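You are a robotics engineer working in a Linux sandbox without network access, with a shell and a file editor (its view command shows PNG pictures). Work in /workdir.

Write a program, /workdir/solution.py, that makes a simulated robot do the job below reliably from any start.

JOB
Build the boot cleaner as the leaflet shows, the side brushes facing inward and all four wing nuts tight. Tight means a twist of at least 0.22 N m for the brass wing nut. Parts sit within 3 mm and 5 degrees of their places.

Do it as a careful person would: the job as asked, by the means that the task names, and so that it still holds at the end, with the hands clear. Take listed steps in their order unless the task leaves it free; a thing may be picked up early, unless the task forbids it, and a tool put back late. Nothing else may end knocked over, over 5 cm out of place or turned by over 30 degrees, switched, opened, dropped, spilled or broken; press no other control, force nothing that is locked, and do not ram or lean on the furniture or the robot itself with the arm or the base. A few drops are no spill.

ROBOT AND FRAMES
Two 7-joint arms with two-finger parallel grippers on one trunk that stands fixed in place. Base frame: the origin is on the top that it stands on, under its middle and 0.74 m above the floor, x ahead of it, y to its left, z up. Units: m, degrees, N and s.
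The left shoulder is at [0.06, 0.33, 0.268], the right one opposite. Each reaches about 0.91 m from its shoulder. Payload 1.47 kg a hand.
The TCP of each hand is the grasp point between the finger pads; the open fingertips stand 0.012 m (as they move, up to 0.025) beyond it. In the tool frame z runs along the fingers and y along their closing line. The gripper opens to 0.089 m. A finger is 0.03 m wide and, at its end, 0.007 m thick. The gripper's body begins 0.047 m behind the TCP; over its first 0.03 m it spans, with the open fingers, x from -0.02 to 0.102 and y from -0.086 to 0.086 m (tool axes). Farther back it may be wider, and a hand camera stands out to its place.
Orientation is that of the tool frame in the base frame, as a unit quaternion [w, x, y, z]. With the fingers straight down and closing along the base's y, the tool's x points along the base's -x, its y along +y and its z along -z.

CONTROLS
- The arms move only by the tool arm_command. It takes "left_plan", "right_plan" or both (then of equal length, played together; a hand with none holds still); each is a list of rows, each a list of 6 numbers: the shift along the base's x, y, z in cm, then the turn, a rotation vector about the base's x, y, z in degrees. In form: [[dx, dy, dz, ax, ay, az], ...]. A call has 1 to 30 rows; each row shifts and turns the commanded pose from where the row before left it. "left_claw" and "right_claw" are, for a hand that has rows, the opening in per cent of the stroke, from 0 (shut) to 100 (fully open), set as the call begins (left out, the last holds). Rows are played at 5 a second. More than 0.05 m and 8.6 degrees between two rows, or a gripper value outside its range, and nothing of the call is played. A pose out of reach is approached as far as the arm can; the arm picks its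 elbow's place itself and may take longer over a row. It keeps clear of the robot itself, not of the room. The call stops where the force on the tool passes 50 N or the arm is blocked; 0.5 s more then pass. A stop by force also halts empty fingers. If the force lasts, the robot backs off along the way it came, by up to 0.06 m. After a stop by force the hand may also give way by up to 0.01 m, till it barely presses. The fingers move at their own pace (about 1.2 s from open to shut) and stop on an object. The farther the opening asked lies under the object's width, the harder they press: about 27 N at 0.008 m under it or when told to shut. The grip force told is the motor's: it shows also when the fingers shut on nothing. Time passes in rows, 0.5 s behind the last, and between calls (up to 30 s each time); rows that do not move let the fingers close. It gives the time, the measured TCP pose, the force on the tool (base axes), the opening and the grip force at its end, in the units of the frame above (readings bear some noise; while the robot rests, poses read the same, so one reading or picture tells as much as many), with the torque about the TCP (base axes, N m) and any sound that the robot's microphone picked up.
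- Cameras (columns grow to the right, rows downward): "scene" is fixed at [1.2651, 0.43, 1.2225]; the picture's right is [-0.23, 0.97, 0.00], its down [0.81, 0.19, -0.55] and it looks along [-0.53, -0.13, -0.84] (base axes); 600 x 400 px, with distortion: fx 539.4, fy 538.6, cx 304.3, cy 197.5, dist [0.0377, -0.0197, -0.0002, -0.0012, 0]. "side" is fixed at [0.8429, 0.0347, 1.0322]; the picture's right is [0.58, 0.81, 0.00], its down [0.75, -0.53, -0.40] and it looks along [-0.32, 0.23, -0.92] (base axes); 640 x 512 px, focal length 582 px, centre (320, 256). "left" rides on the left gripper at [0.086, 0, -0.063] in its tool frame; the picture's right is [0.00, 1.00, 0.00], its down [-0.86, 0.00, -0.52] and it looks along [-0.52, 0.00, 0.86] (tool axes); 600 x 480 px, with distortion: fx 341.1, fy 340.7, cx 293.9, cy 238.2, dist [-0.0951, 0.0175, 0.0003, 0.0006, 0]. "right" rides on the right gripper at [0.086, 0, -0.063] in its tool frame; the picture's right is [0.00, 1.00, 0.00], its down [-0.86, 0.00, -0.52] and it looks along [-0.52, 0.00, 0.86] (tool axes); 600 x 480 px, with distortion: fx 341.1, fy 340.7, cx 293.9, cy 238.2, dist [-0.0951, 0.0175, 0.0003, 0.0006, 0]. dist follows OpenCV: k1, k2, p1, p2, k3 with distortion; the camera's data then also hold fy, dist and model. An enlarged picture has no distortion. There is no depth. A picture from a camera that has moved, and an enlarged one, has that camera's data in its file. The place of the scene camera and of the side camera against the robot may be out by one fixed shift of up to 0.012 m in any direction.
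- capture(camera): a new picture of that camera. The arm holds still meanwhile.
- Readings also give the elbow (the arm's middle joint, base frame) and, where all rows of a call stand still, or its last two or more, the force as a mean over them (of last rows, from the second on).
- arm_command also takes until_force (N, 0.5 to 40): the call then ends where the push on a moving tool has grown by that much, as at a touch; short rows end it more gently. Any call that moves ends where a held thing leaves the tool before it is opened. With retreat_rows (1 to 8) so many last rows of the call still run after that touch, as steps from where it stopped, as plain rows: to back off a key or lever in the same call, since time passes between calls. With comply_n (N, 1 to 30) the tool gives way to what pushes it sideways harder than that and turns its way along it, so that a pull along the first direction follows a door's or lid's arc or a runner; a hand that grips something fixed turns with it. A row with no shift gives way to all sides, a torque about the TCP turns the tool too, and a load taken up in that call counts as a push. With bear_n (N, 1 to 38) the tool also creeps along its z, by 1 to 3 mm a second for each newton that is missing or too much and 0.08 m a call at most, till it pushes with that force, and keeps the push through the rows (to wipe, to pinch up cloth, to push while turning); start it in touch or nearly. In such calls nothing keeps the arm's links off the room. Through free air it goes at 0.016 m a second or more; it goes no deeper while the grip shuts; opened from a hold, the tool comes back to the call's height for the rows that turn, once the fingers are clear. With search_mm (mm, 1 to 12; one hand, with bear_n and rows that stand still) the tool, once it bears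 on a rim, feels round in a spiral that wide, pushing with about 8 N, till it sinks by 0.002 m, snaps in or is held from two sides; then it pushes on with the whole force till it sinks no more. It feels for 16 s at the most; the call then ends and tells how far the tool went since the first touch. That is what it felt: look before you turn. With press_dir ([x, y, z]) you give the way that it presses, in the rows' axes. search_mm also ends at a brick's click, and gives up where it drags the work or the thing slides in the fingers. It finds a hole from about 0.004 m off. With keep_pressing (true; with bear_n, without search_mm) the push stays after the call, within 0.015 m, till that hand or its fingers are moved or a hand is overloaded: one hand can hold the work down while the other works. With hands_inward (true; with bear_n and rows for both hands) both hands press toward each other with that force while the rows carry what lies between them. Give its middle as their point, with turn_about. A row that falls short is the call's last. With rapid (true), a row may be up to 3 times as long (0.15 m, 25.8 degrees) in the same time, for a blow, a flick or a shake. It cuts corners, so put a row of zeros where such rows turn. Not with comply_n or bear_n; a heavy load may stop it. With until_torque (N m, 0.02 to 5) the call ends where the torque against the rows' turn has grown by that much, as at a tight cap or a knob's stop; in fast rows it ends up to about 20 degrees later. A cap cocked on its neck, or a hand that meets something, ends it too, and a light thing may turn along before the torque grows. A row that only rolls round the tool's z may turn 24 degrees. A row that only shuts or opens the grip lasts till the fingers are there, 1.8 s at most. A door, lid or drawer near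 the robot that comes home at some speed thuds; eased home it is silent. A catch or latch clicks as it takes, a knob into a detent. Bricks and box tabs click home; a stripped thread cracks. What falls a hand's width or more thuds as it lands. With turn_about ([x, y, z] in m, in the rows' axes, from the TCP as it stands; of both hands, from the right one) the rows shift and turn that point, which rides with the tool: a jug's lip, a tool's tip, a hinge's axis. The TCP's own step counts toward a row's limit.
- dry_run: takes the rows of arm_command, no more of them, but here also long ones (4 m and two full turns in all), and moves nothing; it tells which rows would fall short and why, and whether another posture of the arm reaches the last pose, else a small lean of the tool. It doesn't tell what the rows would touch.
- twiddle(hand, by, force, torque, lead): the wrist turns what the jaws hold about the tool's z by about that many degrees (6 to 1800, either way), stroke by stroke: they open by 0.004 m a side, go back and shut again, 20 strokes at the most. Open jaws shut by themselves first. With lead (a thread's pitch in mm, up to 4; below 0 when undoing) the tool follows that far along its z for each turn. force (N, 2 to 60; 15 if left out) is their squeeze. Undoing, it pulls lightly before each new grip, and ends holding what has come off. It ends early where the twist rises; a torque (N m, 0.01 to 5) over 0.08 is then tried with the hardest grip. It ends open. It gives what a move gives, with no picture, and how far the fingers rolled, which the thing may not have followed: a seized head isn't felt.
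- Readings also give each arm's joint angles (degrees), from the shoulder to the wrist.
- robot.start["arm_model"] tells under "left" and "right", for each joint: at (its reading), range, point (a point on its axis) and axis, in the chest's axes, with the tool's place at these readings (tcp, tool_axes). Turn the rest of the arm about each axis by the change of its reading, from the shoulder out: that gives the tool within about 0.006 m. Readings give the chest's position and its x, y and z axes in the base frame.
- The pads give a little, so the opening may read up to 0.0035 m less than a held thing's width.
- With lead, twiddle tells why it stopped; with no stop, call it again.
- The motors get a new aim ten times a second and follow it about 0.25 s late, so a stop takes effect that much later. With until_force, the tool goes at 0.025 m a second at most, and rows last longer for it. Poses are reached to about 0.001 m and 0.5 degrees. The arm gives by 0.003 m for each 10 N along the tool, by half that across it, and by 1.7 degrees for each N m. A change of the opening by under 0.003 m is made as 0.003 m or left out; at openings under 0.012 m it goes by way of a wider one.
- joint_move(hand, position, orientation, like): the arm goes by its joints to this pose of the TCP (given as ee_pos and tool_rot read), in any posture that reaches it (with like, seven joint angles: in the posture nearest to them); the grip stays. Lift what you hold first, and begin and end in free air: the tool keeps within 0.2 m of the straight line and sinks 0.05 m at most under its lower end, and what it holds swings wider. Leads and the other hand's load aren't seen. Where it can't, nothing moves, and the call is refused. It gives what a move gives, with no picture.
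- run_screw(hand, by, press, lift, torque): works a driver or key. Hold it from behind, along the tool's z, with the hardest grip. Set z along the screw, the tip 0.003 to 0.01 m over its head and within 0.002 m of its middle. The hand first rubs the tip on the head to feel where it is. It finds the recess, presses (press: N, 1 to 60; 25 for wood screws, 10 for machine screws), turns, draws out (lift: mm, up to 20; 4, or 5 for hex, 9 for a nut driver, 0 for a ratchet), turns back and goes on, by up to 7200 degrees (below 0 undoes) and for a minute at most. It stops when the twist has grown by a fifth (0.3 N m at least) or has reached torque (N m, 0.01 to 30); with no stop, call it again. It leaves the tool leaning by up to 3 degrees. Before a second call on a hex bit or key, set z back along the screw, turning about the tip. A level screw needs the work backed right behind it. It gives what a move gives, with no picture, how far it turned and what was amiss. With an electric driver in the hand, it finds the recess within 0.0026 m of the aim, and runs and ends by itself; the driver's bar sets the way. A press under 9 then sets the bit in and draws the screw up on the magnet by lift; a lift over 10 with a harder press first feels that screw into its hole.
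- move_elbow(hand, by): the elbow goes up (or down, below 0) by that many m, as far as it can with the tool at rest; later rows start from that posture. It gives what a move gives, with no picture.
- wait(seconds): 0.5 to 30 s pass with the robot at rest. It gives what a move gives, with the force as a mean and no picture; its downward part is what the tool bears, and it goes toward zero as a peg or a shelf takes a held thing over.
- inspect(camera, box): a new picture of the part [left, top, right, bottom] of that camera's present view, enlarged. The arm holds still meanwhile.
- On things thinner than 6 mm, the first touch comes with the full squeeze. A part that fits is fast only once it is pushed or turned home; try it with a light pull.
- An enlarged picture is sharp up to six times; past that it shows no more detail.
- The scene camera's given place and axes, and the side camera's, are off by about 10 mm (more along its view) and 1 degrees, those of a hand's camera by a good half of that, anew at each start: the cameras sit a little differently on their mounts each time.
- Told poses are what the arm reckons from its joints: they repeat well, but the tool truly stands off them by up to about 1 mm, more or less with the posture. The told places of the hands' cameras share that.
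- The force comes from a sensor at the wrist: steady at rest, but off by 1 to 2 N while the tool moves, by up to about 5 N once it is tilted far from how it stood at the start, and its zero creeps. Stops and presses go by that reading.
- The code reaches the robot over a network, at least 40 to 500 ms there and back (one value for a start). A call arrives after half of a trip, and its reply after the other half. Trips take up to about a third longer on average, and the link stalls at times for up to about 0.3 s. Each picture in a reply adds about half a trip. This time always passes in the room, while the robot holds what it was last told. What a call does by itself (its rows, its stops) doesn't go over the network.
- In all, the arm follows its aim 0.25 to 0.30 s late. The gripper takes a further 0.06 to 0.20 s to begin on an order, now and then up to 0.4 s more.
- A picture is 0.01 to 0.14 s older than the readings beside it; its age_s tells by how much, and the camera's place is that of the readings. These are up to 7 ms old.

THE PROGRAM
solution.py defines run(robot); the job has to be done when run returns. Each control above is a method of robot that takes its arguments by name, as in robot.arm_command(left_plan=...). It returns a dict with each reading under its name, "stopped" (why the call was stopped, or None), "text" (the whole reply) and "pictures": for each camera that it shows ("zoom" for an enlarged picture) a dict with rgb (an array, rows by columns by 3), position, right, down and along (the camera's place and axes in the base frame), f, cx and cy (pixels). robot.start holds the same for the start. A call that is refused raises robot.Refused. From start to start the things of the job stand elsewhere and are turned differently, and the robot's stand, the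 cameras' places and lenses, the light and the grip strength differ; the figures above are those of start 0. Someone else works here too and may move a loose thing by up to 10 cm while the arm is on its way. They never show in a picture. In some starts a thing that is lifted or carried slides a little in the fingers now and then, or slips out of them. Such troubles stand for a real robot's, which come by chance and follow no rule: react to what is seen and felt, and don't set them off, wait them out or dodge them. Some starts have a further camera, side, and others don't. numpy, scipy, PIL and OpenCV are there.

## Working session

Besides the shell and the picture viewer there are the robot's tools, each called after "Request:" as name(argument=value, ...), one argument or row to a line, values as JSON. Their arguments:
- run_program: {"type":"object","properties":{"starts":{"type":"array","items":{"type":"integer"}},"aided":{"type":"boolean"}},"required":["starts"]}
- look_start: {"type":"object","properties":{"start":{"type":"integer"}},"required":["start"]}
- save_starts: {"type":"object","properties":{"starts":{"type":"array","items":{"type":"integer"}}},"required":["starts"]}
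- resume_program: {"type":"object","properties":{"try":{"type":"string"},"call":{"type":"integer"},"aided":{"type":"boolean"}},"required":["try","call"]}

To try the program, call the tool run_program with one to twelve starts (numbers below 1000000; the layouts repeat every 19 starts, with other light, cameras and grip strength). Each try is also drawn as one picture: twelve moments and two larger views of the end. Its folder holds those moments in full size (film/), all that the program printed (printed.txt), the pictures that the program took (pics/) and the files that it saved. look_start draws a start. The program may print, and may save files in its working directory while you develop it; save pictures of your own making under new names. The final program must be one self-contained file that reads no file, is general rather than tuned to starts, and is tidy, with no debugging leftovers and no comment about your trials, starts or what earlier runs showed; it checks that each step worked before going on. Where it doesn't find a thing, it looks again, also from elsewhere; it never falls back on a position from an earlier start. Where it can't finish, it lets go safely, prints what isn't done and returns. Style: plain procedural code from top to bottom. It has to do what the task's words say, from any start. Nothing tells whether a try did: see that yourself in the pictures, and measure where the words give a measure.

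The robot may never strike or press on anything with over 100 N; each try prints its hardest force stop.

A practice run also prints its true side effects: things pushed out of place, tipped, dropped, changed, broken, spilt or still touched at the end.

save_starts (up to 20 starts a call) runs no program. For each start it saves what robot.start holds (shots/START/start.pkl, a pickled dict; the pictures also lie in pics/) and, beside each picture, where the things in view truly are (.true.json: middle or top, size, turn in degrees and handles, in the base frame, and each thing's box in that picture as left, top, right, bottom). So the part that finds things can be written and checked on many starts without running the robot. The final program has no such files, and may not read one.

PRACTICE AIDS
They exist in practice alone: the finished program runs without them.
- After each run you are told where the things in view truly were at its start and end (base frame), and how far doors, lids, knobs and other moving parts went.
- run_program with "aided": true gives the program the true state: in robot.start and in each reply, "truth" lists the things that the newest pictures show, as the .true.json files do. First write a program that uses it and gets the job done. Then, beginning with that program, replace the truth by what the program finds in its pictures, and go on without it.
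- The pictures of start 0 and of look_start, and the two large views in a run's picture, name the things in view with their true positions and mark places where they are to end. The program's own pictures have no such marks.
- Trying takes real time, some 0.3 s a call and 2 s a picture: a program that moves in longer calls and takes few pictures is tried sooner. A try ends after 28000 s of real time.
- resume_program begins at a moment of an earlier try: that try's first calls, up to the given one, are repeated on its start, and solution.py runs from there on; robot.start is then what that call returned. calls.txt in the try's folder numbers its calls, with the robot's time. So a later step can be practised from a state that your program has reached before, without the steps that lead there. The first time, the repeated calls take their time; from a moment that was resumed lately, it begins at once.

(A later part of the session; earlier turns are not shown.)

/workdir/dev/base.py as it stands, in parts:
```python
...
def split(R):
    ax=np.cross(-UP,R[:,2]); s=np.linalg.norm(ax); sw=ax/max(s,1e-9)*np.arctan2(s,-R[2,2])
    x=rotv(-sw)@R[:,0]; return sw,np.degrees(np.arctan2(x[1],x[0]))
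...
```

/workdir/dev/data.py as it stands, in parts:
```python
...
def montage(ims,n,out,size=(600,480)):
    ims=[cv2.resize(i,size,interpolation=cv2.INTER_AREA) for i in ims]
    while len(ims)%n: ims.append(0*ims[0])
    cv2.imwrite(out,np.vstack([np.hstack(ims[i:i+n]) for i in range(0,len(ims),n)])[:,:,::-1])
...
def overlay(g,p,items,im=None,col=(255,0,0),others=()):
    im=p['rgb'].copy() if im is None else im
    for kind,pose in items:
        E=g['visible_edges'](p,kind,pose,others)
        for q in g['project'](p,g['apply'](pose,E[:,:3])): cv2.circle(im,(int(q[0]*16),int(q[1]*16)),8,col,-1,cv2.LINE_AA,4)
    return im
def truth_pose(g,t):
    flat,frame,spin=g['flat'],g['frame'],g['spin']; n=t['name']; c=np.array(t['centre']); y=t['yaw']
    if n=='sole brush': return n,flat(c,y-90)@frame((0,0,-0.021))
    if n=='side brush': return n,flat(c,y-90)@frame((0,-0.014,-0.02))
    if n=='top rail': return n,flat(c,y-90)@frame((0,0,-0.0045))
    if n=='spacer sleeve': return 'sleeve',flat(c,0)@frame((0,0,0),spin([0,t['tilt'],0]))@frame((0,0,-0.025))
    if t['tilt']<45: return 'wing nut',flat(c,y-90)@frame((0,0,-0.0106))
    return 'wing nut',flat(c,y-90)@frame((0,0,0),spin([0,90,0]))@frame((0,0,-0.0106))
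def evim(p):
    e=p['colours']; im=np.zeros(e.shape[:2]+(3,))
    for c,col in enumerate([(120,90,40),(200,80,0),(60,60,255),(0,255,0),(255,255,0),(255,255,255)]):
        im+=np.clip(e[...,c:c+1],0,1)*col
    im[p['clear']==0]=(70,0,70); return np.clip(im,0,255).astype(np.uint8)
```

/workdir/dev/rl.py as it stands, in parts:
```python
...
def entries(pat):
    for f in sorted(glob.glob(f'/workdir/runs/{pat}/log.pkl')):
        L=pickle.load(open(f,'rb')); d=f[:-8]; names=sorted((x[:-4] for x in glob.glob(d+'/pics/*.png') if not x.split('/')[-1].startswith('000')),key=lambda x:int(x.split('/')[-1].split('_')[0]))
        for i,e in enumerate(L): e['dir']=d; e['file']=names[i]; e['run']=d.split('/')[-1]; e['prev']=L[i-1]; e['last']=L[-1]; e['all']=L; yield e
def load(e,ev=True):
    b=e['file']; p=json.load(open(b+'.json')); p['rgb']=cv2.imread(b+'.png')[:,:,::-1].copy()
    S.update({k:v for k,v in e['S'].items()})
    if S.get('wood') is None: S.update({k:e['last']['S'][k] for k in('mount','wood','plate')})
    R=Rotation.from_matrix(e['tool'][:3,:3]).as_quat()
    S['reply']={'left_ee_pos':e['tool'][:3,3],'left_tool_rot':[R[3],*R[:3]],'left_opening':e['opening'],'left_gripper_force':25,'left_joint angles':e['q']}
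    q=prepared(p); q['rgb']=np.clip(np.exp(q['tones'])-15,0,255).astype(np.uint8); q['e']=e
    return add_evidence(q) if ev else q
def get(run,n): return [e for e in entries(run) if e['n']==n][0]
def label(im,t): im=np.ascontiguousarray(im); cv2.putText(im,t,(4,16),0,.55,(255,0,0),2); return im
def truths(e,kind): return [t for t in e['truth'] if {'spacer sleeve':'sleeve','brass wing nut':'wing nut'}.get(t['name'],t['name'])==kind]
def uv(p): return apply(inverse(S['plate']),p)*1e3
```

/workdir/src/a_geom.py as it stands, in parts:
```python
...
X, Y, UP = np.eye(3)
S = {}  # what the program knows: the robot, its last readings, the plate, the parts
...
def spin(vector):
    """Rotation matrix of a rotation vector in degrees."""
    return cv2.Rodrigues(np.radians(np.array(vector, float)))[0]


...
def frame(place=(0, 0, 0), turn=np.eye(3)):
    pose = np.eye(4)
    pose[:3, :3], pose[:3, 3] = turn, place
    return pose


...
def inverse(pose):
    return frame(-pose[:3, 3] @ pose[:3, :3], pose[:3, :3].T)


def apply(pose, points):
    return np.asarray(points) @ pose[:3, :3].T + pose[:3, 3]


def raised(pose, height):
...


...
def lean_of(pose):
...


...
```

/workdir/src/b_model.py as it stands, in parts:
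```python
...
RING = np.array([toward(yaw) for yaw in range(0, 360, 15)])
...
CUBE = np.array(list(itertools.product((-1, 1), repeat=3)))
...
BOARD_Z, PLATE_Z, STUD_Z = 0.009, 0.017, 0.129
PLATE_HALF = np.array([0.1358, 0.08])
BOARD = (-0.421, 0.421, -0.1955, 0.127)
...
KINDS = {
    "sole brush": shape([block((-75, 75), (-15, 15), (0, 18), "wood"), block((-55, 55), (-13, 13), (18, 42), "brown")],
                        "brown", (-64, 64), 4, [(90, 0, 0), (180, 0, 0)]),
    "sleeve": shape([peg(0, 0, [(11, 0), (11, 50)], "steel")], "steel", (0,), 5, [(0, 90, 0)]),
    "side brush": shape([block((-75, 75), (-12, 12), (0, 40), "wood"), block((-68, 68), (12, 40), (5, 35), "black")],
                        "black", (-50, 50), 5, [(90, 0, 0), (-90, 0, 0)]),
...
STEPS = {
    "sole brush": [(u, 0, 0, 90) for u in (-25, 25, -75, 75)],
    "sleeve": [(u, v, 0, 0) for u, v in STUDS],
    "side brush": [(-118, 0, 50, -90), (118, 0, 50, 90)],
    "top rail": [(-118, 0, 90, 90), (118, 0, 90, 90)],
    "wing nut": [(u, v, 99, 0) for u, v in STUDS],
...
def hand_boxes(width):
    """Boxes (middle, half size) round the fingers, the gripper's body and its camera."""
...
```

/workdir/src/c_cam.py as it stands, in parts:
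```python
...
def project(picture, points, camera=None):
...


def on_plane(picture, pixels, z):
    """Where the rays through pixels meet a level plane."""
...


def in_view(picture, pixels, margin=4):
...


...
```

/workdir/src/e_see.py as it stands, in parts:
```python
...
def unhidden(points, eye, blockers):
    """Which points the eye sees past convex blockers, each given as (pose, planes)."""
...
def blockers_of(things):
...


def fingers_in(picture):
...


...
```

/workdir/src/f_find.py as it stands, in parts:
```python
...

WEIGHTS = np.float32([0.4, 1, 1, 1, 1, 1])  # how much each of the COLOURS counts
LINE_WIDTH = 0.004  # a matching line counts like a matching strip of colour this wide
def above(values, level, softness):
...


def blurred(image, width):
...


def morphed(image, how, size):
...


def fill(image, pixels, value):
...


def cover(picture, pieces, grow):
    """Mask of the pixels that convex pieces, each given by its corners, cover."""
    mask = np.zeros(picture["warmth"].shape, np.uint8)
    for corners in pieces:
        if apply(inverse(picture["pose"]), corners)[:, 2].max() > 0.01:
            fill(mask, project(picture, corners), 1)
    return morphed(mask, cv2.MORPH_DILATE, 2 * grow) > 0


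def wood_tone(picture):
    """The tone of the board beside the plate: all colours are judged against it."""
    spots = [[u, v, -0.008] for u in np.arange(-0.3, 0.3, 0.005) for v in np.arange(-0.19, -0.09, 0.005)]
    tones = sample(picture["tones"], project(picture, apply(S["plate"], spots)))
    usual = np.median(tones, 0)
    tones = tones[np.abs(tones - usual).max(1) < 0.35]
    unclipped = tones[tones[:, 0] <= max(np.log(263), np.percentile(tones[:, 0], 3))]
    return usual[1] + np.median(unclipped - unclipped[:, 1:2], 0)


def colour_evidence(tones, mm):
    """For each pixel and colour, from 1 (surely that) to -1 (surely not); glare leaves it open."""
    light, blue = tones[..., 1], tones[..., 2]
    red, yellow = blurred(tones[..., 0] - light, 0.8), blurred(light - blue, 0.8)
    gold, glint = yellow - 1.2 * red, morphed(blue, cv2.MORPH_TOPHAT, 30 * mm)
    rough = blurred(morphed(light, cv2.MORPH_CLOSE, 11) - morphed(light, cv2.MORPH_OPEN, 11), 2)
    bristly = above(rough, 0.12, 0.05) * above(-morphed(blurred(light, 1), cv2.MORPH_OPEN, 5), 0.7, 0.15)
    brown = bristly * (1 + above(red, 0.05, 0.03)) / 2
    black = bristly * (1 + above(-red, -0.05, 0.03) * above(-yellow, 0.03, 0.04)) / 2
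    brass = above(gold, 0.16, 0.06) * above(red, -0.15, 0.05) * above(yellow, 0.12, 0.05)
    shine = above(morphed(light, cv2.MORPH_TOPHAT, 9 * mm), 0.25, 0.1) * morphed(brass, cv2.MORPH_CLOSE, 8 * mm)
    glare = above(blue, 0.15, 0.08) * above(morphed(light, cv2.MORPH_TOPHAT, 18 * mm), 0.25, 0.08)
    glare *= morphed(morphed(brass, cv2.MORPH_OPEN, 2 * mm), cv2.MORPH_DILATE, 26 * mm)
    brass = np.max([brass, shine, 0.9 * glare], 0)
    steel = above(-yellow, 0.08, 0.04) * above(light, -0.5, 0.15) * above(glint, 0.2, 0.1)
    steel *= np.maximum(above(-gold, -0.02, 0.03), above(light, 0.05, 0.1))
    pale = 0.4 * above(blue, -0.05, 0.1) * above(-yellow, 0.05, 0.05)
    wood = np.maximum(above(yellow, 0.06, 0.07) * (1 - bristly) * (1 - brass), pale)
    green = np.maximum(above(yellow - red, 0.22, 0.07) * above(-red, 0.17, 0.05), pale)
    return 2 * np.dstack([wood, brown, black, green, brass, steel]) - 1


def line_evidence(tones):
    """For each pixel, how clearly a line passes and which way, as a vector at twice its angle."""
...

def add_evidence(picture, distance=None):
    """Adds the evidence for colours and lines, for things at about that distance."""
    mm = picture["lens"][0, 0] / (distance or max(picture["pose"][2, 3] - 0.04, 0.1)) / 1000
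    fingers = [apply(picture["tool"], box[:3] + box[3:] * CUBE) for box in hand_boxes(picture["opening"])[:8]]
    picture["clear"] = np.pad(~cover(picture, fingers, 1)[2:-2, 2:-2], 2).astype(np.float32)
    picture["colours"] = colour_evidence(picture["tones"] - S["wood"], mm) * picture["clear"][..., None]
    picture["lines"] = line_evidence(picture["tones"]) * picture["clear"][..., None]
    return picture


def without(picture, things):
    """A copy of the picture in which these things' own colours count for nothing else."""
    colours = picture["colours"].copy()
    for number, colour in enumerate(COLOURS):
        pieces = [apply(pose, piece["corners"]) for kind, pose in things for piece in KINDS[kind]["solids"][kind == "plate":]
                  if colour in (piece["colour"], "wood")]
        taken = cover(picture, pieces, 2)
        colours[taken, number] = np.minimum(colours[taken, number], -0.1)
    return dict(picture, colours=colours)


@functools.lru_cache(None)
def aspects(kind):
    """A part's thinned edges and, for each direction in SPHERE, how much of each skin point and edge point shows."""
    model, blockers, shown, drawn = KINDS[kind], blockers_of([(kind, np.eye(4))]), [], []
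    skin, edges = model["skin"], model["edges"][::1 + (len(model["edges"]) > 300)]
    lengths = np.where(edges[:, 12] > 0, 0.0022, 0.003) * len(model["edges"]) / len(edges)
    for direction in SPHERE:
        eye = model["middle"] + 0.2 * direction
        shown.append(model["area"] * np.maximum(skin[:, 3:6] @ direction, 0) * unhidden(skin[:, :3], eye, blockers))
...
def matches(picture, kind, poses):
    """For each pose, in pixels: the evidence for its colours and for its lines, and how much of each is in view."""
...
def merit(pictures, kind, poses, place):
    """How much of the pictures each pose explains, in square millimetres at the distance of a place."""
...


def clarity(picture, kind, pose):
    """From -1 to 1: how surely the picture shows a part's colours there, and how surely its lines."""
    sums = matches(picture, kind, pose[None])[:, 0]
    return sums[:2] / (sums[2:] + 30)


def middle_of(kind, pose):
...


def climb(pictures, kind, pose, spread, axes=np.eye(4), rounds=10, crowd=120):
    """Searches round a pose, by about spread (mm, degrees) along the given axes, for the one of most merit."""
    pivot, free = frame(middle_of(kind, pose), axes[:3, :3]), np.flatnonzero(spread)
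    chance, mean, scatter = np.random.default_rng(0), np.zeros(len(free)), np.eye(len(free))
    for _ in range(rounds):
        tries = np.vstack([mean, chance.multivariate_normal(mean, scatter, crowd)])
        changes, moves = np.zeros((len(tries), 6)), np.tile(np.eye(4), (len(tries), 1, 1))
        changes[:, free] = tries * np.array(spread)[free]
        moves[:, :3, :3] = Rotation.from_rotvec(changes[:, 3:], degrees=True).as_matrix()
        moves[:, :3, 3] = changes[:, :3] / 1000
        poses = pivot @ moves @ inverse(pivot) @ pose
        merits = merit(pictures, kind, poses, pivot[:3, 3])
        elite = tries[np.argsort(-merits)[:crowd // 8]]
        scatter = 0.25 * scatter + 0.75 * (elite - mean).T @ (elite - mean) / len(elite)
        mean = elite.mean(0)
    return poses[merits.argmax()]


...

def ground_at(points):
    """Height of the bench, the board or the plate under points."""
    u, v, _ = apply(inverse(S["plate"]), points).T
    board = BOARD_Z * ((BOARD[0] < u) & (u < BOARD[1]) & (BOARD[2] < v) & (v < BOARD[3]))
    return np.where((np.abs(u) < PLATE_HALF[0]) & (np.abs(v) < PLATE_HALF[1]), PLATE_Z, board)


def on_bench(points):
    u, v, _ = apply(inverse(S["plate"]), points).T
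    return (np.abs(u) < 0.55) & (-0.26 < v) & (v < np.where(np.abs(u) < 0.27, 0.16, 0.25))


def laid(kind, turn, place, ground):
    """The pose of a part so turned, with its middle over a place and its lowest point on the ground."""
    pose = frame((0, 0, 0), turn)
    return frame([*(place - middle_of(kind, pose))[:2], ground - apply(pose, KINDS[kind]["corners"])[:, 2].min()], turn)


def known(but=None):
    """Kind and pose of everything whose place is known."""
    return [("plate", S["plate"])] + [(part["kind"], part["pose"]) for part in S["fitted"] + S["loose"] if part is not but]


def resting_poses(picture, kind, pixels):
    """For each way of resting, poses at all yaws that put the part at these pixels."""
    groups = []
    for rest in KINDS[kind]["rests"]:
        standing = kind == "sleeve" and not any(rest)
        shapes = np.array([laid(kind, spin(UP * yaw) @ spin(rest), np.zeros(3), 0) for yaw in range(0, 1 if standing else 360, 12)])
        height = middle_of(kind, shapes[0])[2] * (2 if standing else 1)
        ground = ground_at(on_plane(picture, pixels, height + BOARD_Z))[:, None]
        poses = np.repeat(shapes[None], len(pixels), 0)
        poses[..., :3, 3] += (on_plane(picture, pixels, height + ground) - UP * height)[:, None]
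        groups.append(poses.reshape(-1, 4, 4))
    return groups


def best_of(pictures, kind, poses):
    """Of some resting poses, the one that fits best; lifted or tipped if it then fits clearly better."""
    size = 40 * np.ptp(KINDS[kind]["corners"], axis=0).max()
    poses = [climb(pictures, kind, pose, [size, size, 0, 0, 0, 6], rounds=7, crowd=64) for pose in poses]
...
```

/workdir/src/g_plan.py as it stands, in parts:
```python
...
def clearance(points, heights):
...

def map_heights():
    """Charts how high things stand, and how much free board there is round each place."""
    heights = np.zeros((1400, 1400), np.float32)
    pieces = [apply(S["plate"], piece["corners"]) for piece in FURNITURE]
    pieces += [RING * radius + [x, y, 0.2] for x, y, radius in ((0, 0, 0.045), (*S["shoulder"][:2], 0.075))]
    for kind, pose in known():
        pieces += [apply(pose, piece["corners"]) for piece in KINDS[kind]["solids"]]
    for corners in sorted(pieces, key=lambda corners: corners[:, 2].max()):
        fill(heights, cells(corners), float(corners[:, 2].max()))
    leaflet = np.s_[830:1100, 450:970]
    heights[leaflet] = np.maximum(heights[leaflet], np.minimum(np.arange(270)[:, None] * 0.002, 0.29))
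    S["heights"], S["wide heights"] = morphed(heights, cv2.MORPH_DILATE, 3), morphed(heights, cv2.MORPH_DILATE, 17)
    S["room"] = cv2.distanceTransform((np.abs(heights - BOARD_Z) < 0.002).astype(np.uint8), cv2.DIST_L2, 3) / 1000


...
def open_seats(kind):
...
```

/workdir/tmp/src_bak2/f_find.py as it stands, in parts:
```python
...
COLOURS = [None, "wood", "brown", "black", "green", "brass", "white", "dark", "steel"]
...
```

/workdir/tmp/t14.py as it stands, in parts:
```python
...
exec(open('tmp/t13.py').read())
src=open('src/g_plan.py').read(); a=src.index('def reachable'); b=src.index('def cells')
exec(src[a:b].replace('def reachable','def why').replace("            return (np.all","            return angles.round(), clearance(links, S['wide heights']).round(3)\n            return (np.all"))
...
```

```bash
cd /workdir && cp -r src tmp/src_bak3 && python - <<'E'
import re
p='src/f_find.py'; s=open(p).read()
a=s.index('def cover('); b=s.index('def wood_tone')
s=s[:a]+'''def paint(picture, image, corners, value):
    """Paints the pixels that a convex piece covers."""
    if apply(inverse(picture["pose"]), corners)[:, 2].max() > 0.01:
        fill(image, project(picture, corners), value)


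'''+s[b:]
a=s.index('def add_evidence('); b=s.index('@functools.lru_cache(None)\ndef aspects')
s=s[:a]+'''def add_evidence(picture, distance=None):
    """Adds the evidence for colours and lines, for things at about that distance."""
    mm = picture["lens"][0, 0] / (distance or max(picture["pose"][2, 3] - 0.04, 0.1)) / 1000
    clear = np.pad(np.ones(np.array(picture["warmth"].shape) - 4, np.float32), 2)
    for box in hand_boxes(picture["opening"])[:8]:
        paint(picture, clear, apply(picture["tool"], box[:3] + box[3:] * CUBE), 0)
    picture["clear"] = morphed(clear, cv2.MORPH_ERODE, 3)
    picture["colours"] = colour_evidence(picture["tones"] - S["wood"], mm) * picture["clear"][..., None]
    picture["lines"] = line_evidence(picture["tones"]) * picture["clear"][..., None]
    picture["board"] = ground_at(on_plane(picture, np.indices(clear.shape)[::-1].transpose(1, 2, 0), BOARD_Z)) == BOARD_Z
    return picture


def without(picture, things):
    """A copy of the picture in which what the board and these things explain is no evidence for anything else."""
    pieces = [(apply(pose, piece["corners"]), COLOURS.index(piece["colour"]))
              for kind, pose in things for piece in KINDS[kind]["solids"][kind == "plate":]]
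    expected, explained = np.where(picture["board"], 10, 9).astype(np.uint8), 0
    for corners, number in sorted(pieces, key=lambda piece: piece[0][:, 2].max()):
        paint(picture, expected, corners, number)
    for number in range(len(COLOURS)):
        own = morphed(np.uint8(expected % 10 == number), cv2.MORPH_DILATE, 5)
        explained = np.maximum(explained, own * picture["colours"][..., number])
    seams = blurred(np.float32(morphed(expected, cv2.MORPH_GRADIENT, 5) > 0), 1)
    return dict(picture, colours=np.maximum(picture["colours"] - explained[..., None], -1),
                lines=picture["lines"] * (1 - 0.8 * seams[..., None]))


'''+s[b:]
s=s.replace('''        merits = merit(pictures, kind, poses, pivot[:3, 3])
''','''        sunk = floor - (poses[:, 2, :3] @ KINDS[kind]["corners"].T).min(1) - poses[:, 2, 3]
        merits = merit(pictures, kind, poses, pivot[:3, 3]) - 1e5 * np.maximum(sunk, 0)
''').replace('''    for _ in range(rounds):
        tries''','''    floor = ground_at(apply(pose, KINDS[kind]["corners"])).min() - 0.002
    for _ in range(rounds):
        tries''')
a=s.index('def ground_at(')
s=s[:a]+'''def ground_at(points):
    """Height of the bench, the board or the plate under points."""
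    u, v, _ = np.moveaxis(apply(inverse(S["plate"]), points), -1, 0)
    board = BOARD_Z * ((BOARD[0] < u) & (u < BOARD[1]) & (BOARD[2] < v) & (v < BOARD[3]))
    return np.where((np.abs(u) < PLATE_HALF[0]) & (np.abs(v) < PLATE_HALF[1]), PLATE_Z, board)


def on_bench(points):
    u, v, _ = apply(inverse(S["plate"]), points).T
    return (np.abs(u) < 0.55) & (-0.27 < v) & (v < np.where(np.abs(u) < 0.27, 0.14, 0.25))


def laid(kind, turn, place, ground):
    """The pose of a part so turned, with its middle over a place and its lowest point on the ground."""
    pose = frame((0, 0, 0), turn)
    return frame([*(place - middle_of(kind, pose))[:2], ground - apply(pose, KINDS[kind]["corners"])[:, 2].min()], turn)


def known(but=None):
    """Kind and pose of everything whose place is known."""
    return [("plate", S["plate"])] + [(part["kind"], part["pose"]) for part in S["fitted"] + S["loose"] if part is not but]


def resting_poses(picture, kind, rests, pixels):
    """For each way of resting, poses at all yaws that put the part at these pixels."""
    groups = []
    for rest in rests:
        standing = kind == "sleeve" and not any(rest)
        shapes = np.array([laid(kind, spin(UP * yaw) @ spin(rest), np.zeros(3), 0) for yaw in range(0, 1 if standing else 360, 12)])
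        height = middle_of(kind, shapes[0])[2] * (2 if standing else 1)
        ground = ground_at(on_plane(picture, pixels, height + BOARD_Z))[:, None]
        poses = np.repeat(shapes[None], len(pixels), 0)
        poses[..., :3, 3] += (on_plane(picture, pixels, height + ground) - UP * height)[:, None]
        groups.append(poses.reshape(-1, 4, 4))
    return groups


def propped(picture, kind, pose):
    """The pose moved along the line of sight till the part rests on what is known to lie under it."""
    sight = picture["pose"][:3, 3] - middle_of(kind, pose)
    return frame(sight / sight[2] * -clearance(apply(pose, KINDS[kind]["skin"][:, :3]), S["props"])) @ pose


def best_of(pictures, kind, poses):
    """Of some resting poses, the one that fits best; lifted or tipped if it then fits clearly better."""
    size, place = 40 * np.ptp(KINDS[kind]["corners"], axis=0).max(), middle_of(kind, poses[0])
    poses = [climb(pictures, kind, pose, [size, size, 0, 0, 0, 6], rounds=7, crowd=64) for pose in poses]
    poses += [climb(pictures, kind, other, [2, 2, 0, 0, 0, 2], rounds=4, crowd=64)
              for pose in poses for other in [propped(pictures[0], kind, pose)] if 0.003 < abs(other - pose)[2, 3] < 0.1]
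    merits = merit(pictures, kind, np.array(poses), place) * [1.03 if lean_of(pose) < 45 else 1 for pose in poses]
    if len(pictures) > 1 or size > 5:
        free = [climb(pictures, kind, raised(poses[number], 0.003), [3, 3, 6, 10, 10, 5], rounds=14)
                for number in np.argsort(-merits)[:2]]
        poses, merits = poses + free, np.r_[merits, merit(pictures, kind, np.array(free), place) / FREE]
    return poses[merits.argmax()]


FREE = 1.1


def convincing(kind, colours, lines):
    return colours > -0.1 and lines > 0.1 and colours + lines > 0.5


def parts_in(picture, kind, everywhere):
    """Poses of the parts of a kind in the picture that aren't known yet: where their colour shows, or everywhere."""
    picture, found = without(picture, known()), []
    mm = picture["lens"][0, 0] / picture["pose"][2, 3] / 1000
    small = kind in ("sleeve", "wing nut")
    step = round(mm * (3 if small else 6))
    marks = blurred(picture["colours"][..., COLOURS.index(KINDS[kind]["mark"])], step / 2)[::step, ::step]
    pixels = np.argwhere(marks > (0.1 if not everywhere else -0.5 if small else -2))[:, ::-1] * step
    pixels = pixels[on_bench(on_plane(picture, pixels, 0.02))]
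    pixels = pixels[::len(pixels) // (2000 if everywhere else 400) + 1]
    if not len(pixels):
        return []
    groups = resting_poses(picture, kind, KINDS[kind]["rests"][:1 if kind == "sleeve" and not everywhere else None], pixels)
    hopes = [np.concatenate([matches(picture, kind, poses[n:n + 3000])[:2].sum(0) for n in range(0, len(poses), 3000)])
             for poses in groups]
    spots = [project(picture, poses[:, :3, :3] @ KINDS[kind]["middle"] + poses[:, :3, 3]) for poses in groups]
    for _ in range(8):
        first = np.argmax([hope.max() for hope in hopes])
        if hopes[first].max() < 60 * mm ** 2:
            break
        near = [np.linalg.norm(others - spots[first][hopes[first].argmax()], axis=1) < 20 * mm for others in spots]
        pose = best_of([picture], kind, [poses[close][hope[close].argmax()] for poses, hope, close in zip(groups, hopes, near) if close.any()])
        whole = in_view(picture, project(picture, apply(pose, KINDS[kind]["corners"]))).mean() > 0.9
        colours, lines = clarity(picture, kind, pose)
        S["dbg"].append((kind, everywhere, pose, colours, lines, whole))
        if convincing(kind, colours, lines):
            found += [{"kind": kind, "pose": pose, "clarity": colours + lines}] * int(whole)
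            picture = without(picture, [(kind, pose)])
        for poses, hope, close in zip(groups, hopes, near):
            hope[close] = -1
            again = np.argsort(-hope)[:min(1500, (hope > 0).sum())]
            hope[:] = -1
            if len(again):
                hope[again] = matches(picture, kind, poses[again])[:2].sum(0)
    return found


def in_sight(picture, part):
    """Whether nothing keeps the picture from showing a part where it is thought to be."""
    points = apply(part["pose"], KINDS[part["kind"]]["edges"][::4, :3])
    blockers = blockers_of(known(part)) + fingers_in(picture)
    return (in_view(picture, project(picture, points), 8).all()
            and unhidden(points + UP * 0.002, picture["pose"][:3, 3], blockers).mean() > 0.7)


def loose(kind):
    return [part for part in S["loose"] if part["kind"] == kind]


def take_stock(picture, wanted=None):
    """Brings the list of loose parts up to date: what lies under the camera is found afresh."""
    S["loose"] = [part for part in S["loose"] if not in_sight(picture, part) or (
        np.linalg.norm((part["pose"] - picture["pose"])[:2, 3]) > 0.1 and clarity(picture, part["kind"], part["pose"]).min() > 0.1)]
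    for kind in ("side brush", "sole brush", "top rail", "wing nut", "sleeve"):
        map_heights()
        S["loose"] += parts_in(picture, kind, False) if open_seats(kind) else []
    map_heights()
    if wanted and len(loose(wanted)) < len(open_seats(wanted)):
        S["loose"] += sorted(parts_in(picture, wanted, True), key=lambda part: part["clarity"])[-1:]
        map_heights()


def located(pictures, part):
    """A part's exact pose, from several close views."""
    kind, pose = part["kind"], part["pose"]
    pictures = [without(picture, known(part)) for picture in pictures]
    groups = resting_poses(pictures[0], kind, KINDS[kind]["rests"], project(pictures[0], middle_of(kind, pose)) + 6 * np.vstack([RING[::4], 0 * X])[:, :2])
    pose = best_of(pictures, kind, [pose] + [poses[merit(pictures, kind, poses, pose[:3, 3]).argmax()] for poses in groups])
    return pose
'''
open(p,'w').write(s)
p='src/g_plan.py'; s=open(p).read()
s=s.replace('''    leaflet = np.s_''','''    S["props"] = morphed(heights, cv2.MORPH_ERODE, 7)
    leaflet = np.s_''')
s=s.replace("def map_heights():","def map_heights(but=None):").replace("for kind, pose in known():\n        pieces","for kind, pose in known(but):\n        pieces")
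open(p,'w').write(s)
E
cat > tmp/t18.py <<'E'
# detection from scratch in logged top/survey views: RUN nmin nmax out.png [wanted]
import sys; sys.path.insert(0,'/workdir/dev')
from rl import *
np.set_printoptions(precision=2)
St={}; ims=[]; t0=time.time(); N=0; W=sys.argv[5] if len(sys.argv)>5 else None
for e in entries(sys.argv[1]):
    if e['cam']!='left' or e['tool'][2,3]<0.18 or 'still_held' in e['stack'] or 'seated' in e['stack'] or 'find_plate' in e['stack'] or ('calibrate' in e['stack'] and e['tool'][2,3]<0.28): continue
    if e['n']>int(sys.argv[3]) or e['n']<int(sys.argv[2]): continue
    p=load(e); S['loose']=[]; S['dbg']=[]; take_stock(p,W); N+=1; bad=False
    seats=[middle_of(q['kind'],q['pose']) for q in S['fitted']]
    for kind,col,f,c,l,whole in S['dbg']:
        if not whole: continue
        T=truths(e,kind); d,t=min([(np.linalg.norm(middle_of(kind,f)-t['centre']),t) for t in T],key=lambda x:x[0],default=(1,None))
        le=lean_of(f); le=min(le,180-le) if kind in('sleeve','side brush','top rail') else le
        k='false' if d>0.025 else 'turn' if abs(le-t['tilt'])>25 or d>0.008 else 'true'
        ok=any(q['pose'] is f for q in S['loose'])
        St.setdefault((kind,col,k),[]).append((c,l))
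        if ok and k!='true': print(e['run'][4:],e['n'],k,kind,col,uv(middle_of(kind,f)).round(),round(c,2),round(l,2),round(le),t and t['tilt'],round(d*1e3)); bad=True
    for kind in STEPS:
        for t in truths(e,kind):
            c=np.array(t['centre'])
            if np.linalg.norm((c-p['pose'][:3,3])[:2])<0.13 and in_view(p,project(p,c),90) and p['clear'][tuple(project(p,c)[::-1].astype(int))] and min([np.linalg.norm(c-s) for s in seats]+[np.linalg.norm(c-middle_of(kind,q['pose'])) for q in S['loose'] if q['kind']==kind]+[1])>0.025: print(e['run'][4:],e['n'],'MISS',kind,uv(c).round(),t['tilt']); bad=True
    if bad: ims+=[label(overlay(g,p,[(q['kind'],q['pose']) for q in S['loose']]),str(e['n'])),evim(p)]
print(N,'pics',round((time.time()-t0)/N,1),'s each')
for k,v in sorted(St.items()): v=np.array(v); print(*k,len(v),'col',np.percentile(v[:,0],[0,10,50,100]),'lin',np.percentile(v[:,1],[0,10,50,100]))
if ims: montage(ims[:12],4,sys.argv[4],(480,384))
E
export OMP_NUM_THREADS=1; (python tmp/t18.py 016_start0 0 600 tmp/a.png > tmp/o1 2>&1 & python tmp/t18.py 016_start12 0 560 tmp/b.png > tmp/o2 2>&1; wait); head -30 tmp/o1; head -30 tmp/o2
```

```text
start0 16 turn side brush False [323.  10.  30.] 0.44 0.52 11 0 19
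start0 16 false sleeve False [473. -97.  55.] 0.87 0.21 0 0 213
start0 16 false sleeve False [478. -37.  55.] 0.58 0.15 0 0 223
start0 21 turn side brush False [-323.   -0.   25.] 0.59 0.41 7 0 21
start0 21 false sleeve False [-339. -172.   17.] 0.45 0.2 0 0 80
start0 21 false sleeve False [-335.  206.    8.] 0.49 0.12 0 0 349
start0 51 false sleeve False [-317.  204.    8.] 0.37 0.19 0 0 344
start0 51 MISS sole brush [-252.   16.   13.] 0
start0 80 false sleeve False [-326.  203.    8.] 0.47 0.12 0 0 345
start0 80 MISS side brush [-325.   16.   12.] 0
start0 108 false sleeve False [378.  99.  17.] 0.5 0.11 0 0 216
start0 135 false sleeve False [-95.  28.  25.] 0.75 0.2 0 0 175
start0 135 false sleeve False [-47.  11.  43.] 0.68 0.21 0 0 150
start0 138 turn wing nut False [  38. -187.   -1.] 0.87 0.38 123 90 4
start0 138 false sleeve False [96. 15. 25.] 0.75 0.1 0 0 142
start0 138 false sleeve False [102. -52.  25.] 0.51 0.11 0 0 79
start0 198 false sleeve False [-335. -175.   17.] 0.45 0.18 0 0 78
start0 198 false sleeve False [-373. -175.   17.] 0.44 0.19 0 0 112
start0 198 MISS sleeve [-268. -137.   17.] 0
start0 227 false sleeve False [-47.  10.  43.] 0.64 0.24 0 0 85
start0 558 turn wing nut False [ 176. -174.   -1.] 0.75 0.45 123 90 2
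24 pics 1.4 s each
side brush False true 2 col [0.47 0.47 0.47 0.47] lin [0.66 0.66 0.69 0.72]
side brush False turn 2 col [0.44 0.45 0.51 0.59] lin [0.41 0.42 0.47 0.52]
sleeve False false 37 col [-0.06  0.1   0.47  0.87] lin [0.02 0.04 0.12 0.24]
sleeve False true 13 col [0.82 0.87 0.89 0.95] lin [0.39 0.56 0.64 0.66]
sole brush False true 11 col [0.47 0.47 0.59 0.71] lin [0.4  0.43 0.48 0.73]
top rail False true 5 col [0.87 0.88 0.93 0.95] lin [0.7  0.7  0.72 0.78]
wing nut False true 35 col [0.56 0.7  0.78 0.9 ] lin [0.24 0.26 0.36 0.49]
wing nut False turn 3 col [0.14 0.26 0.75 0.87] lin [0.22 0.25 0.38 0.45]
start12 18 false sleeve False [ 506. -102.    8.] 0.36 0.22 0 0 365
start12 23 false sleeve False [-382. -173.   17.] 0.5 0.15 0 0 290
start12 23 false sleeve False [-342. -173.   17.] 0.45 0.14 0 0 251
start12 56 MISS sole brush [-210.  -21.   13.] 0
start12 103 MISS sole brush [-210.  -21.   13.] 0
start12 118 MISS sole brush [-209.  -22.   13.] 0
start12 131 MISS sole brush [-209.  -23.   13.] 0
start12 144 MISS sole brush [-209.  -23.   13.] 0
start12 157 false sleeve False [-75. 123.  17.] 0.81 0.1 0 0 236
start12 157 MISS sole brush [-208.  -24.   13.] 0
start12 323 false sleeve False [108. 110.  17.] 0.87 0.1 0 0 232
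start12 380 false sleeve False [-362. -169.   17.] 0.43 0.17 0 0 176
start12 380 MISS sleeve [-199. -102.   17.] 0
start12 415 MISS side brush [-324.   15.   12.] 0
28 pics 1.8 s each
side brush False true 15 col [0.51 0.59 0.61 0.67] lin [0.58 0.61 0.65 0.73]
sleeve False false 21 col [0.13 0.23 0.41 0.89] lin [-0.02  0.03  0.09  0.22]
sleeve False true 20 col [0.51 0.73 0.9  0.94] lin [0.44 0.46 0.63 0.75]
sole brush False true 20 col [0.54 0.61 0.77 0.85] lin [0.33 0.42 0.52 0.7 ]
top rail False true 21 col [0.8  0.82 0.9  0.99] lin [0.65 0.69 0.75 0.78]
wing nut False true 27 col [0.66 0.74 0.81 0.91] lin [0.26 0.28 0.35 0.51]
```

```bash
cd /workdir && python - <<'E'
p='src/f_find.py'; s=open(p).read()
s=s.replace('''    return colours > -0.1 and lines > 0.1 and colours + lines > 0.5''','''    return colours > 0.3 and lines > 0.12 if kind == "wing nut" else colours > -0.1 and lines > 0.31 and colours + lines > 0.5''')
open(p,'w').write(s)
E
cat > tmp/t19.py <<'E'
# show all hypotheses: out.png wanted run:n ...
import sys; sys.path.insert(0,'/workdir/dev')
from rl import *
np.set_printoptions(precision=2); ims=[]
W=None if sys.argv[2]=='-' else sys.argv[2]
for a in sys.argv[3:]:
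    r,n=a.split(':'); e=get(r,int(n)); p=load(e); S['loose']=[]; S['dbg']=[]; take_stock(p,W)
    im=overlay(g,p,[(q['kind'],q['pose']) for q in S['loose']])
    rej=[d for d in S['dbg'] if not any(q['pose'] is d[2] for q in S['loose']) and (d[0] not in('sleeve','wing nut') or W==d[0])]
    im=overlay(g,p,[(d[0],d[2]) for d in rej],im,(0,0,255))
    for d in rej[:5]: print(a,d[0],d[1],uv(middle_of(d[0],d[2])).round(),round(lean_of(d[2])),round(d[3],2),round(d[4],2),d[5])
    ims+=[label(im,a[4:]),evim(p)]
montage(ims,4,sys.argv[1],(480,384))
E
OMP_NUM_THREADS=1 python tmp/t19.py tmp/a.png - 016_start0:16 016_start0:21 016_start0:51 016_start0:198 016_start12:56 016_start12:380
```

```text
016_start0:51 side brush False [-324.   11.   12.] 0 0.62 0.59 False
016_start0:51 side brush False [-313.  -45.   61.] 75 0.23 0.4 False
016_start0:51 sole brush False [-252.   14.   13.] 0 0.53 0.8 False
016_start0:51 sole brush False [-190.   16.   13.] 0 0.61 0.47 False
016_start0:51 top rail False [-393.   14.    3.] 0 0.96 0.67 False
016_start0:198 side brush False [-326.   16.   12.] 0 0.52 0.66 False
016_start12:56 sole brush False [-209.  -20.   13.] 0 0.76 0.5 False
```

View /workdir/tmp/a.png

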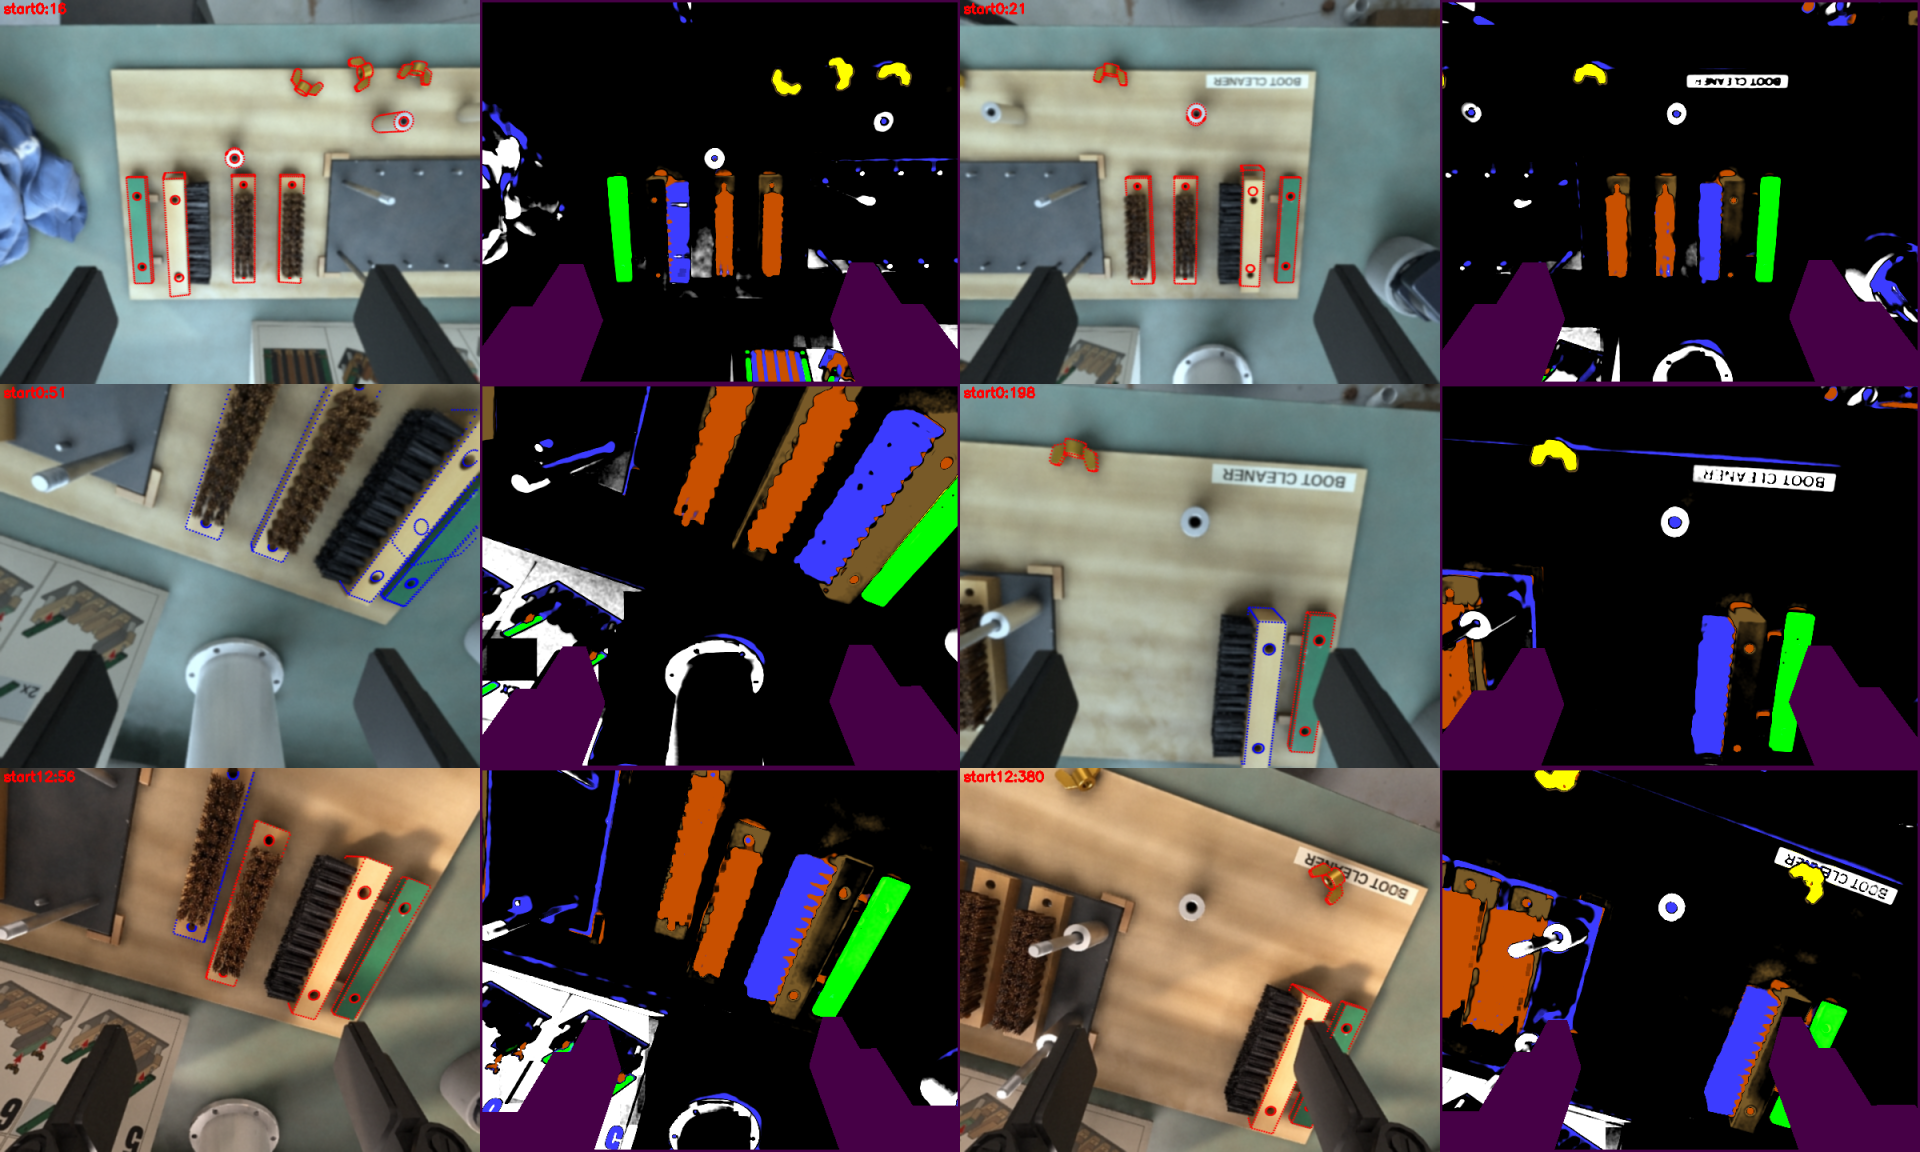

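```bash
cd /workdir && python - <<'E'
p='src/f_find.py'; s=open(p).read()
s=s.replace('''    pale = 0.4 * above(blue, -0.05, 0.1) * above(-yellow, 0.05, 0.05)
    wood = np.maximum(above(yellow, 0.06, 0.07) * (1 - bristly) * (1 - brass), pale)
    green = np.maximum(above(yellow - red, 0.22, 0.07) * above(-red, 0.17, 0.05), pale)
''','''    pale = above(blue, -0.05, 0.1) * above(-yellow, 0.05, 0.05)
    wood = above(yellow, -0.12, 0.06) * above(red, -0.12, 0.05) * (1 - bristly) * (1 - brass)
    wood = np.maximum(wood * (0.75 + 0.25 * above(yellow, 0.06, 0.07)), 0.6 * pale * above(light, 0.1, 0.1))
    green = np.maximum(above(yellow - red, 0.22, 0.07) * above(-red, 0.17, 0.05), 0.4 * pale)
''').replace("np.float32([0.4, 1,","np.float32([0.6, 1,")
s=s.replace('''    expected, explained = np.where(picture["board"], 10, 9).astype(np.uint8), 0
''','''    expected = np.where(picture["board"], 8, 9).astype(np.uint8)
''').replace('''    for number in range(len(COLOURS)):
        own = morphed(np.uint8(expected % 10 == number), cv2.MORPH_DILATE, 5)
''','''    explained = (expected == 8) * np.clip(picture["colours"][..., 0], 0, 0.5)
    for number in range(len(COLOURS)):
        own = morphed(np.uint8(expected == number), cv2.MORPH_DILATE, 5)
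''')
s=s.replace('''def clarity(picture, kind, pose):
    """From -1 to 1: how surely the picture shows a part's colours there, and how surely its lines."""
    sums = matches(picture, kind, pose[None])[:, 0]
    return sums[:2] / (sums[2:] + 30)
''','''def clarities(picture, kind, poses):
    """For each pose, from -1 to 1: how surely the picture shows the part's colours, and how surely its lines."""
    sums = np.hstack([matches(picture, kind, poses[n:n + 3000]) for n in range(0, len(poses), 3000)])
    return sums[:2] / (sums[2:] + 30)


def clarity(picture, kind, pose):
    return clarities(picture, kind, pose[None])[:, 0]
''')
s=s.replace('''    hopes = [np.concatenate([matches(picture, kind, poses[n:n + 3000])[:2].sum(0) for n in range(0, len(poses), 3000)])
             for poses in groups]
''','''    hopes = [HOPE @ clarities(picture, kind, poses) for poses in groups]
''').replace("if hopes[first].max() < 60 * mm ** 2:","if hopes[first].max() < 0.3:").replace("hope[again] = matches(picture, kind, poses[again])[:2].sum(0)","hope[again] = HOPE @ clarities(picture, kind, poses[again])")
s=s.replace("FREE = 1.1\n","FREE = 1.1\nHOPE = np.array([1, 2])\n").replace('''apply(pose, KINDS[kind]["corners"]))).mean() > 0.9''','''apply(pose, KINDS[kind]["skin"][:, :3]))).mean() > 0.85''')
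open(p,'w').write(s)
p='dev/data.py'; s=open(p).read()
open(p,'w').write(s)
E
export OMP_NUM_THREADS=1; (python tmp/t18.py 016_start0 0 600 tmp/a.png > tmp/o1 2>&1 & python tmp/t18.py 016_start12 0 560 tmp/b.png > tmp/o2 2>&1; wait); head -30 tmp/o1; head -30 tmp/o2
```

```text
start0 16 turn side brush False [323.  10.  30.] 0.54 0.52 11 0 20
start0 16 turn sole brush False [201.  14.  29.] 0.61 0.36 79 0 21
start0 18 turn sole brush False [-208.   18.    7.] 0.62 0.38 90 0 19
start0 21 turn side brush False [-324.   13.   32.] 0.56 0.5 18 0 20
start0 21 turn sole brush False [-182.   14.   32.] 0.6 0.42 103 0 21
start0 51 false side brush False [-300.   -3.   34.] 0.22 0.95 54 0 38
start0 80 MISS side brush [-325.   16.   12.] 0
start0 138 turn wing nut False [  38. -187.   -1.] 0.87 0.38 123 90 4
start0 138 MISS sleeve [  72. -125.   17.] 0
start0 166 MISS sleeve [263. -84.  17.] 0
start0 198 MISS sleeve [-268. -137.   17.] 0
start0 558 turn wing nut False [ 176. -174.   -1.] 0.75 0.45 123 90 2
start0 592 false wing nut False [-99.  51.   7.] 0.4 0.17 123 0 103
24 pics 1.6 s each
side brush False false 11 col [-0.16 -0.08 -0.    0.22] lin [0.12 0.17 0.31 0.95]
side brush False true 5 col [0.54 0.54 0.55 0.69] lin [0.58 0.61 0.67 0.77]
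side brush False turn 2 col [0.54 0.54 0.55 0.56] lin [0.5  0.51 0.51 0.52]
sleeve False false 39 col [-0.02  0.31  0.48  0.85] lin [0.02 0.04 0.11 0.22]
sleeve False true 13 col [0.75 0.79 0.84 0.91] lin [0.43 0.47 0.63 0.66]
sole brush False false 3 col [-0.03 -0.03 -0.02 -0.01] lin [0.17 0.2  0.34 0.45]
sole brush False true 11 col [-0.14  0.18  0.53  0.7 ] lin [0.4  0.42 0.51 0.79]
sole brush False turn 5 col [-0.12 -0.1   0.6   0.62] lin [0.36 0.37 0.42 0.59]
top rail False true 9 col [-0.02 -0.02  0.92  0.95] lin [0.46 0.46 0.72 0.81]
top rail False turn 1 col [-0.04 -0.04 -0.04 -0.04] lin [0.45 0.45 0.45 0.45]
wing nut False false 1 col [0.4 0.4 0.4 0.4] lin [0.17 0.17 0.17 0.17]
wing nut False true 36 col [0.56 0.68 0.77 0.9 ] lin [0.25 0.26 0.36 0.49]
wing nut False turn 2 col [0.75 0.76 0.81 0.87] lin [0.38 0.39 0.42 0.45]
start12 20 false sole brush False [164.  10.  51.] 0.67 0.48 7 0 46
start12 20 turn sole brush False [241.  10.  13.] 0.56 0.35 0 0 11
start12 229 MISS sleeve [ -27. -124.   17.] 0
start12 352 false side brush False [ 94. 110.  19.] 0.7 0.4 80 0 307
start12 352 MISS sleeve [ 142. -121.   17.] 0
start12 380 MISS sleeve [-199. -102.   17.] 0
start12 415 turn side brush False [-326.   13.   20.] 0.16 0.53 12 0 8
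28 pics 2.1 s each
side brush False false 28 col [-0.24 -0.18 -0.01  0.7 ] lin [0.09 0.19 0.29 0.44]
side brush False true 16 col [0.5  0.57 0.66 0.74] lin [0.33 0.59 0.65 0.74]
side brush False turn 3 col [0.02 0.02 0.02 0.16] lin [0.45 0.45 0.45 0.53]
sleeve False false 20 col [0.23 0.3  0.5  0.89] lin [-0.03 -0.02  0.11  0.22]
sleeve False true 18 col [0.49 0.61 0.84 0.94] lin [0.43 0.48 0.63 0.73]
sole brush False false 3 col [0.55 0.55 0.56 0.67] lin [0.17 0.2  0.3  0.48]
sole brush False true 23 col [0.63 0.71 0.79 0.88] lin [0.37 0.41 0.49 0.69]
sole brush False turn 4 col [-0.01  0.16  0.58  0.61] lin [0.14 0.16 0.22 0.35]
top rail False true 21 col [0.3  0.81 0.97 0.99] lin [0.48 0.66 0.75 0.77]
wing nut False false 1 col [0.12 0.12 0.12 0.12] lin [0.41 0.41 0.41 0.41]
wing nut False true 28 col [0.66 0.75 0.81 0.91] lin [0.18 0.28 0.34 0.51]
```

```bash
cd /workdir && cat > tmp/t20.py <<'E'
import sys; sys.path.insert(0,'/workdir/dev')
from rl import *
from data import truth_pose
np.set_printoptions(precision=2); ims=[]
for a,kind,u in (('016_start0:198','sleeve',-268),('016_start0:21','side brush',-324),('016_start0:21','sole brush',-190),('016_start12:20','sole brush',190)):
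    r,n=a.split(':'); e=get(r,int(n)); p=load(e); S['loose']=[]; S['dbg']=[]; take_stock(p)
    t=min(truths(e,kind),key=lambda t:abs(uv(np.array(t['centre']))[0]-u)); T=truth_pose(g,t)[1]
    found=[d[2] for d in S['dbg'] if d[0]==kind]; S['loose']=[]; q=without(p,known())
    T2=climb([q],kind,T,[2,2,0,0,0,2])
    F=min(found,key=lambda f:np.linalg.norm(middle_of(kind,f)-t['centre']),default=T)
    print(a,kind,len(found))
    for nm,P in(('true',T),('climbed',T2),('found',F)): print('  ',nm,uv(middle_of(kind,P)).round(),round(lean_of(P)),matches(q,kind,P[None])[:,0].round(),clarity(q,kind,P))
    c=project(p,middle_of(kind,T)).astype(int); box=np.s_[max(c[1]-100,0):max(c[1]-100,0)+200,max(c[0]-100,0):max(c[0]-100,0)+200]
    up=lambda im:cv2.resize(np.ascontiguousarray(im[box]),(400,400),interpolation=cv2.INTER_CUBIC)
    L=q['lines']; li=np.clip(np.dstack([L[...,0],-L[...,0],np.abs(L[...,1])])*300,0,255).astype(np.uint8)
    ims+=[up(p['rgb']),up(overlay(g,p,[(kind,F)],overlay(g,p,[(kind,T2)],col=(0,255,0)))),up(evim(q)),up(li)]
montage(ims,4,'tmp/a.png',(400,400))
E
OMP_NUM_THREADS=1 python tmp/t20.py
```

```text
016_start0:198 sleeve 5
   true [-268. -137.   17.] 0 [454. 448. 622. 843.] [0.7  0.51]
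   climbed [-267. -138.   17.] 0 [583. 560. 623. 845.] [0.89 0.64]
   found [-295. -175.   17.] 0 [ 243.  106.  646. 1316.] [0.36 0.08]
016_start0:21 side brush 3
   true [-325.   16.   12.] 0 [2798.  893. 5592. 1276.] [0.5  0.68]
   climbed [-325.   17.   12.] 0 [2915.  851. 5585. 1275.] [0.52 0.65]
   found [-324.   13.   32.] 18 [3360.  986. 5971. 1928.] [0.56 0.5 ]
016_start0:21 sole brush 4
   true [-190.   16.   13.] 0 [1855.  694. 3740. 1165.] [0.49 0.58]
   climbed [-191.   12.   13.] 0 [2064.  562. 3755. 1170.] [0.55 0.47]
   found [-192.    8.   20.] 6 [2199.  661. 3514. 1280.] [0.62 0.5 ]
016_start12:20 sole brush 8
   true [189.  14.  13.] 0 [2277.  437. 3713.  874.] [0.61 0.48]
   climbed [189.  17.  13.] 0 [2375.  481. 3687.  847.] [0.64 0.55]
   found [164.  10.  51.] 7 [2896.  514. 4289. 1035.] [0.67 0.48]
```

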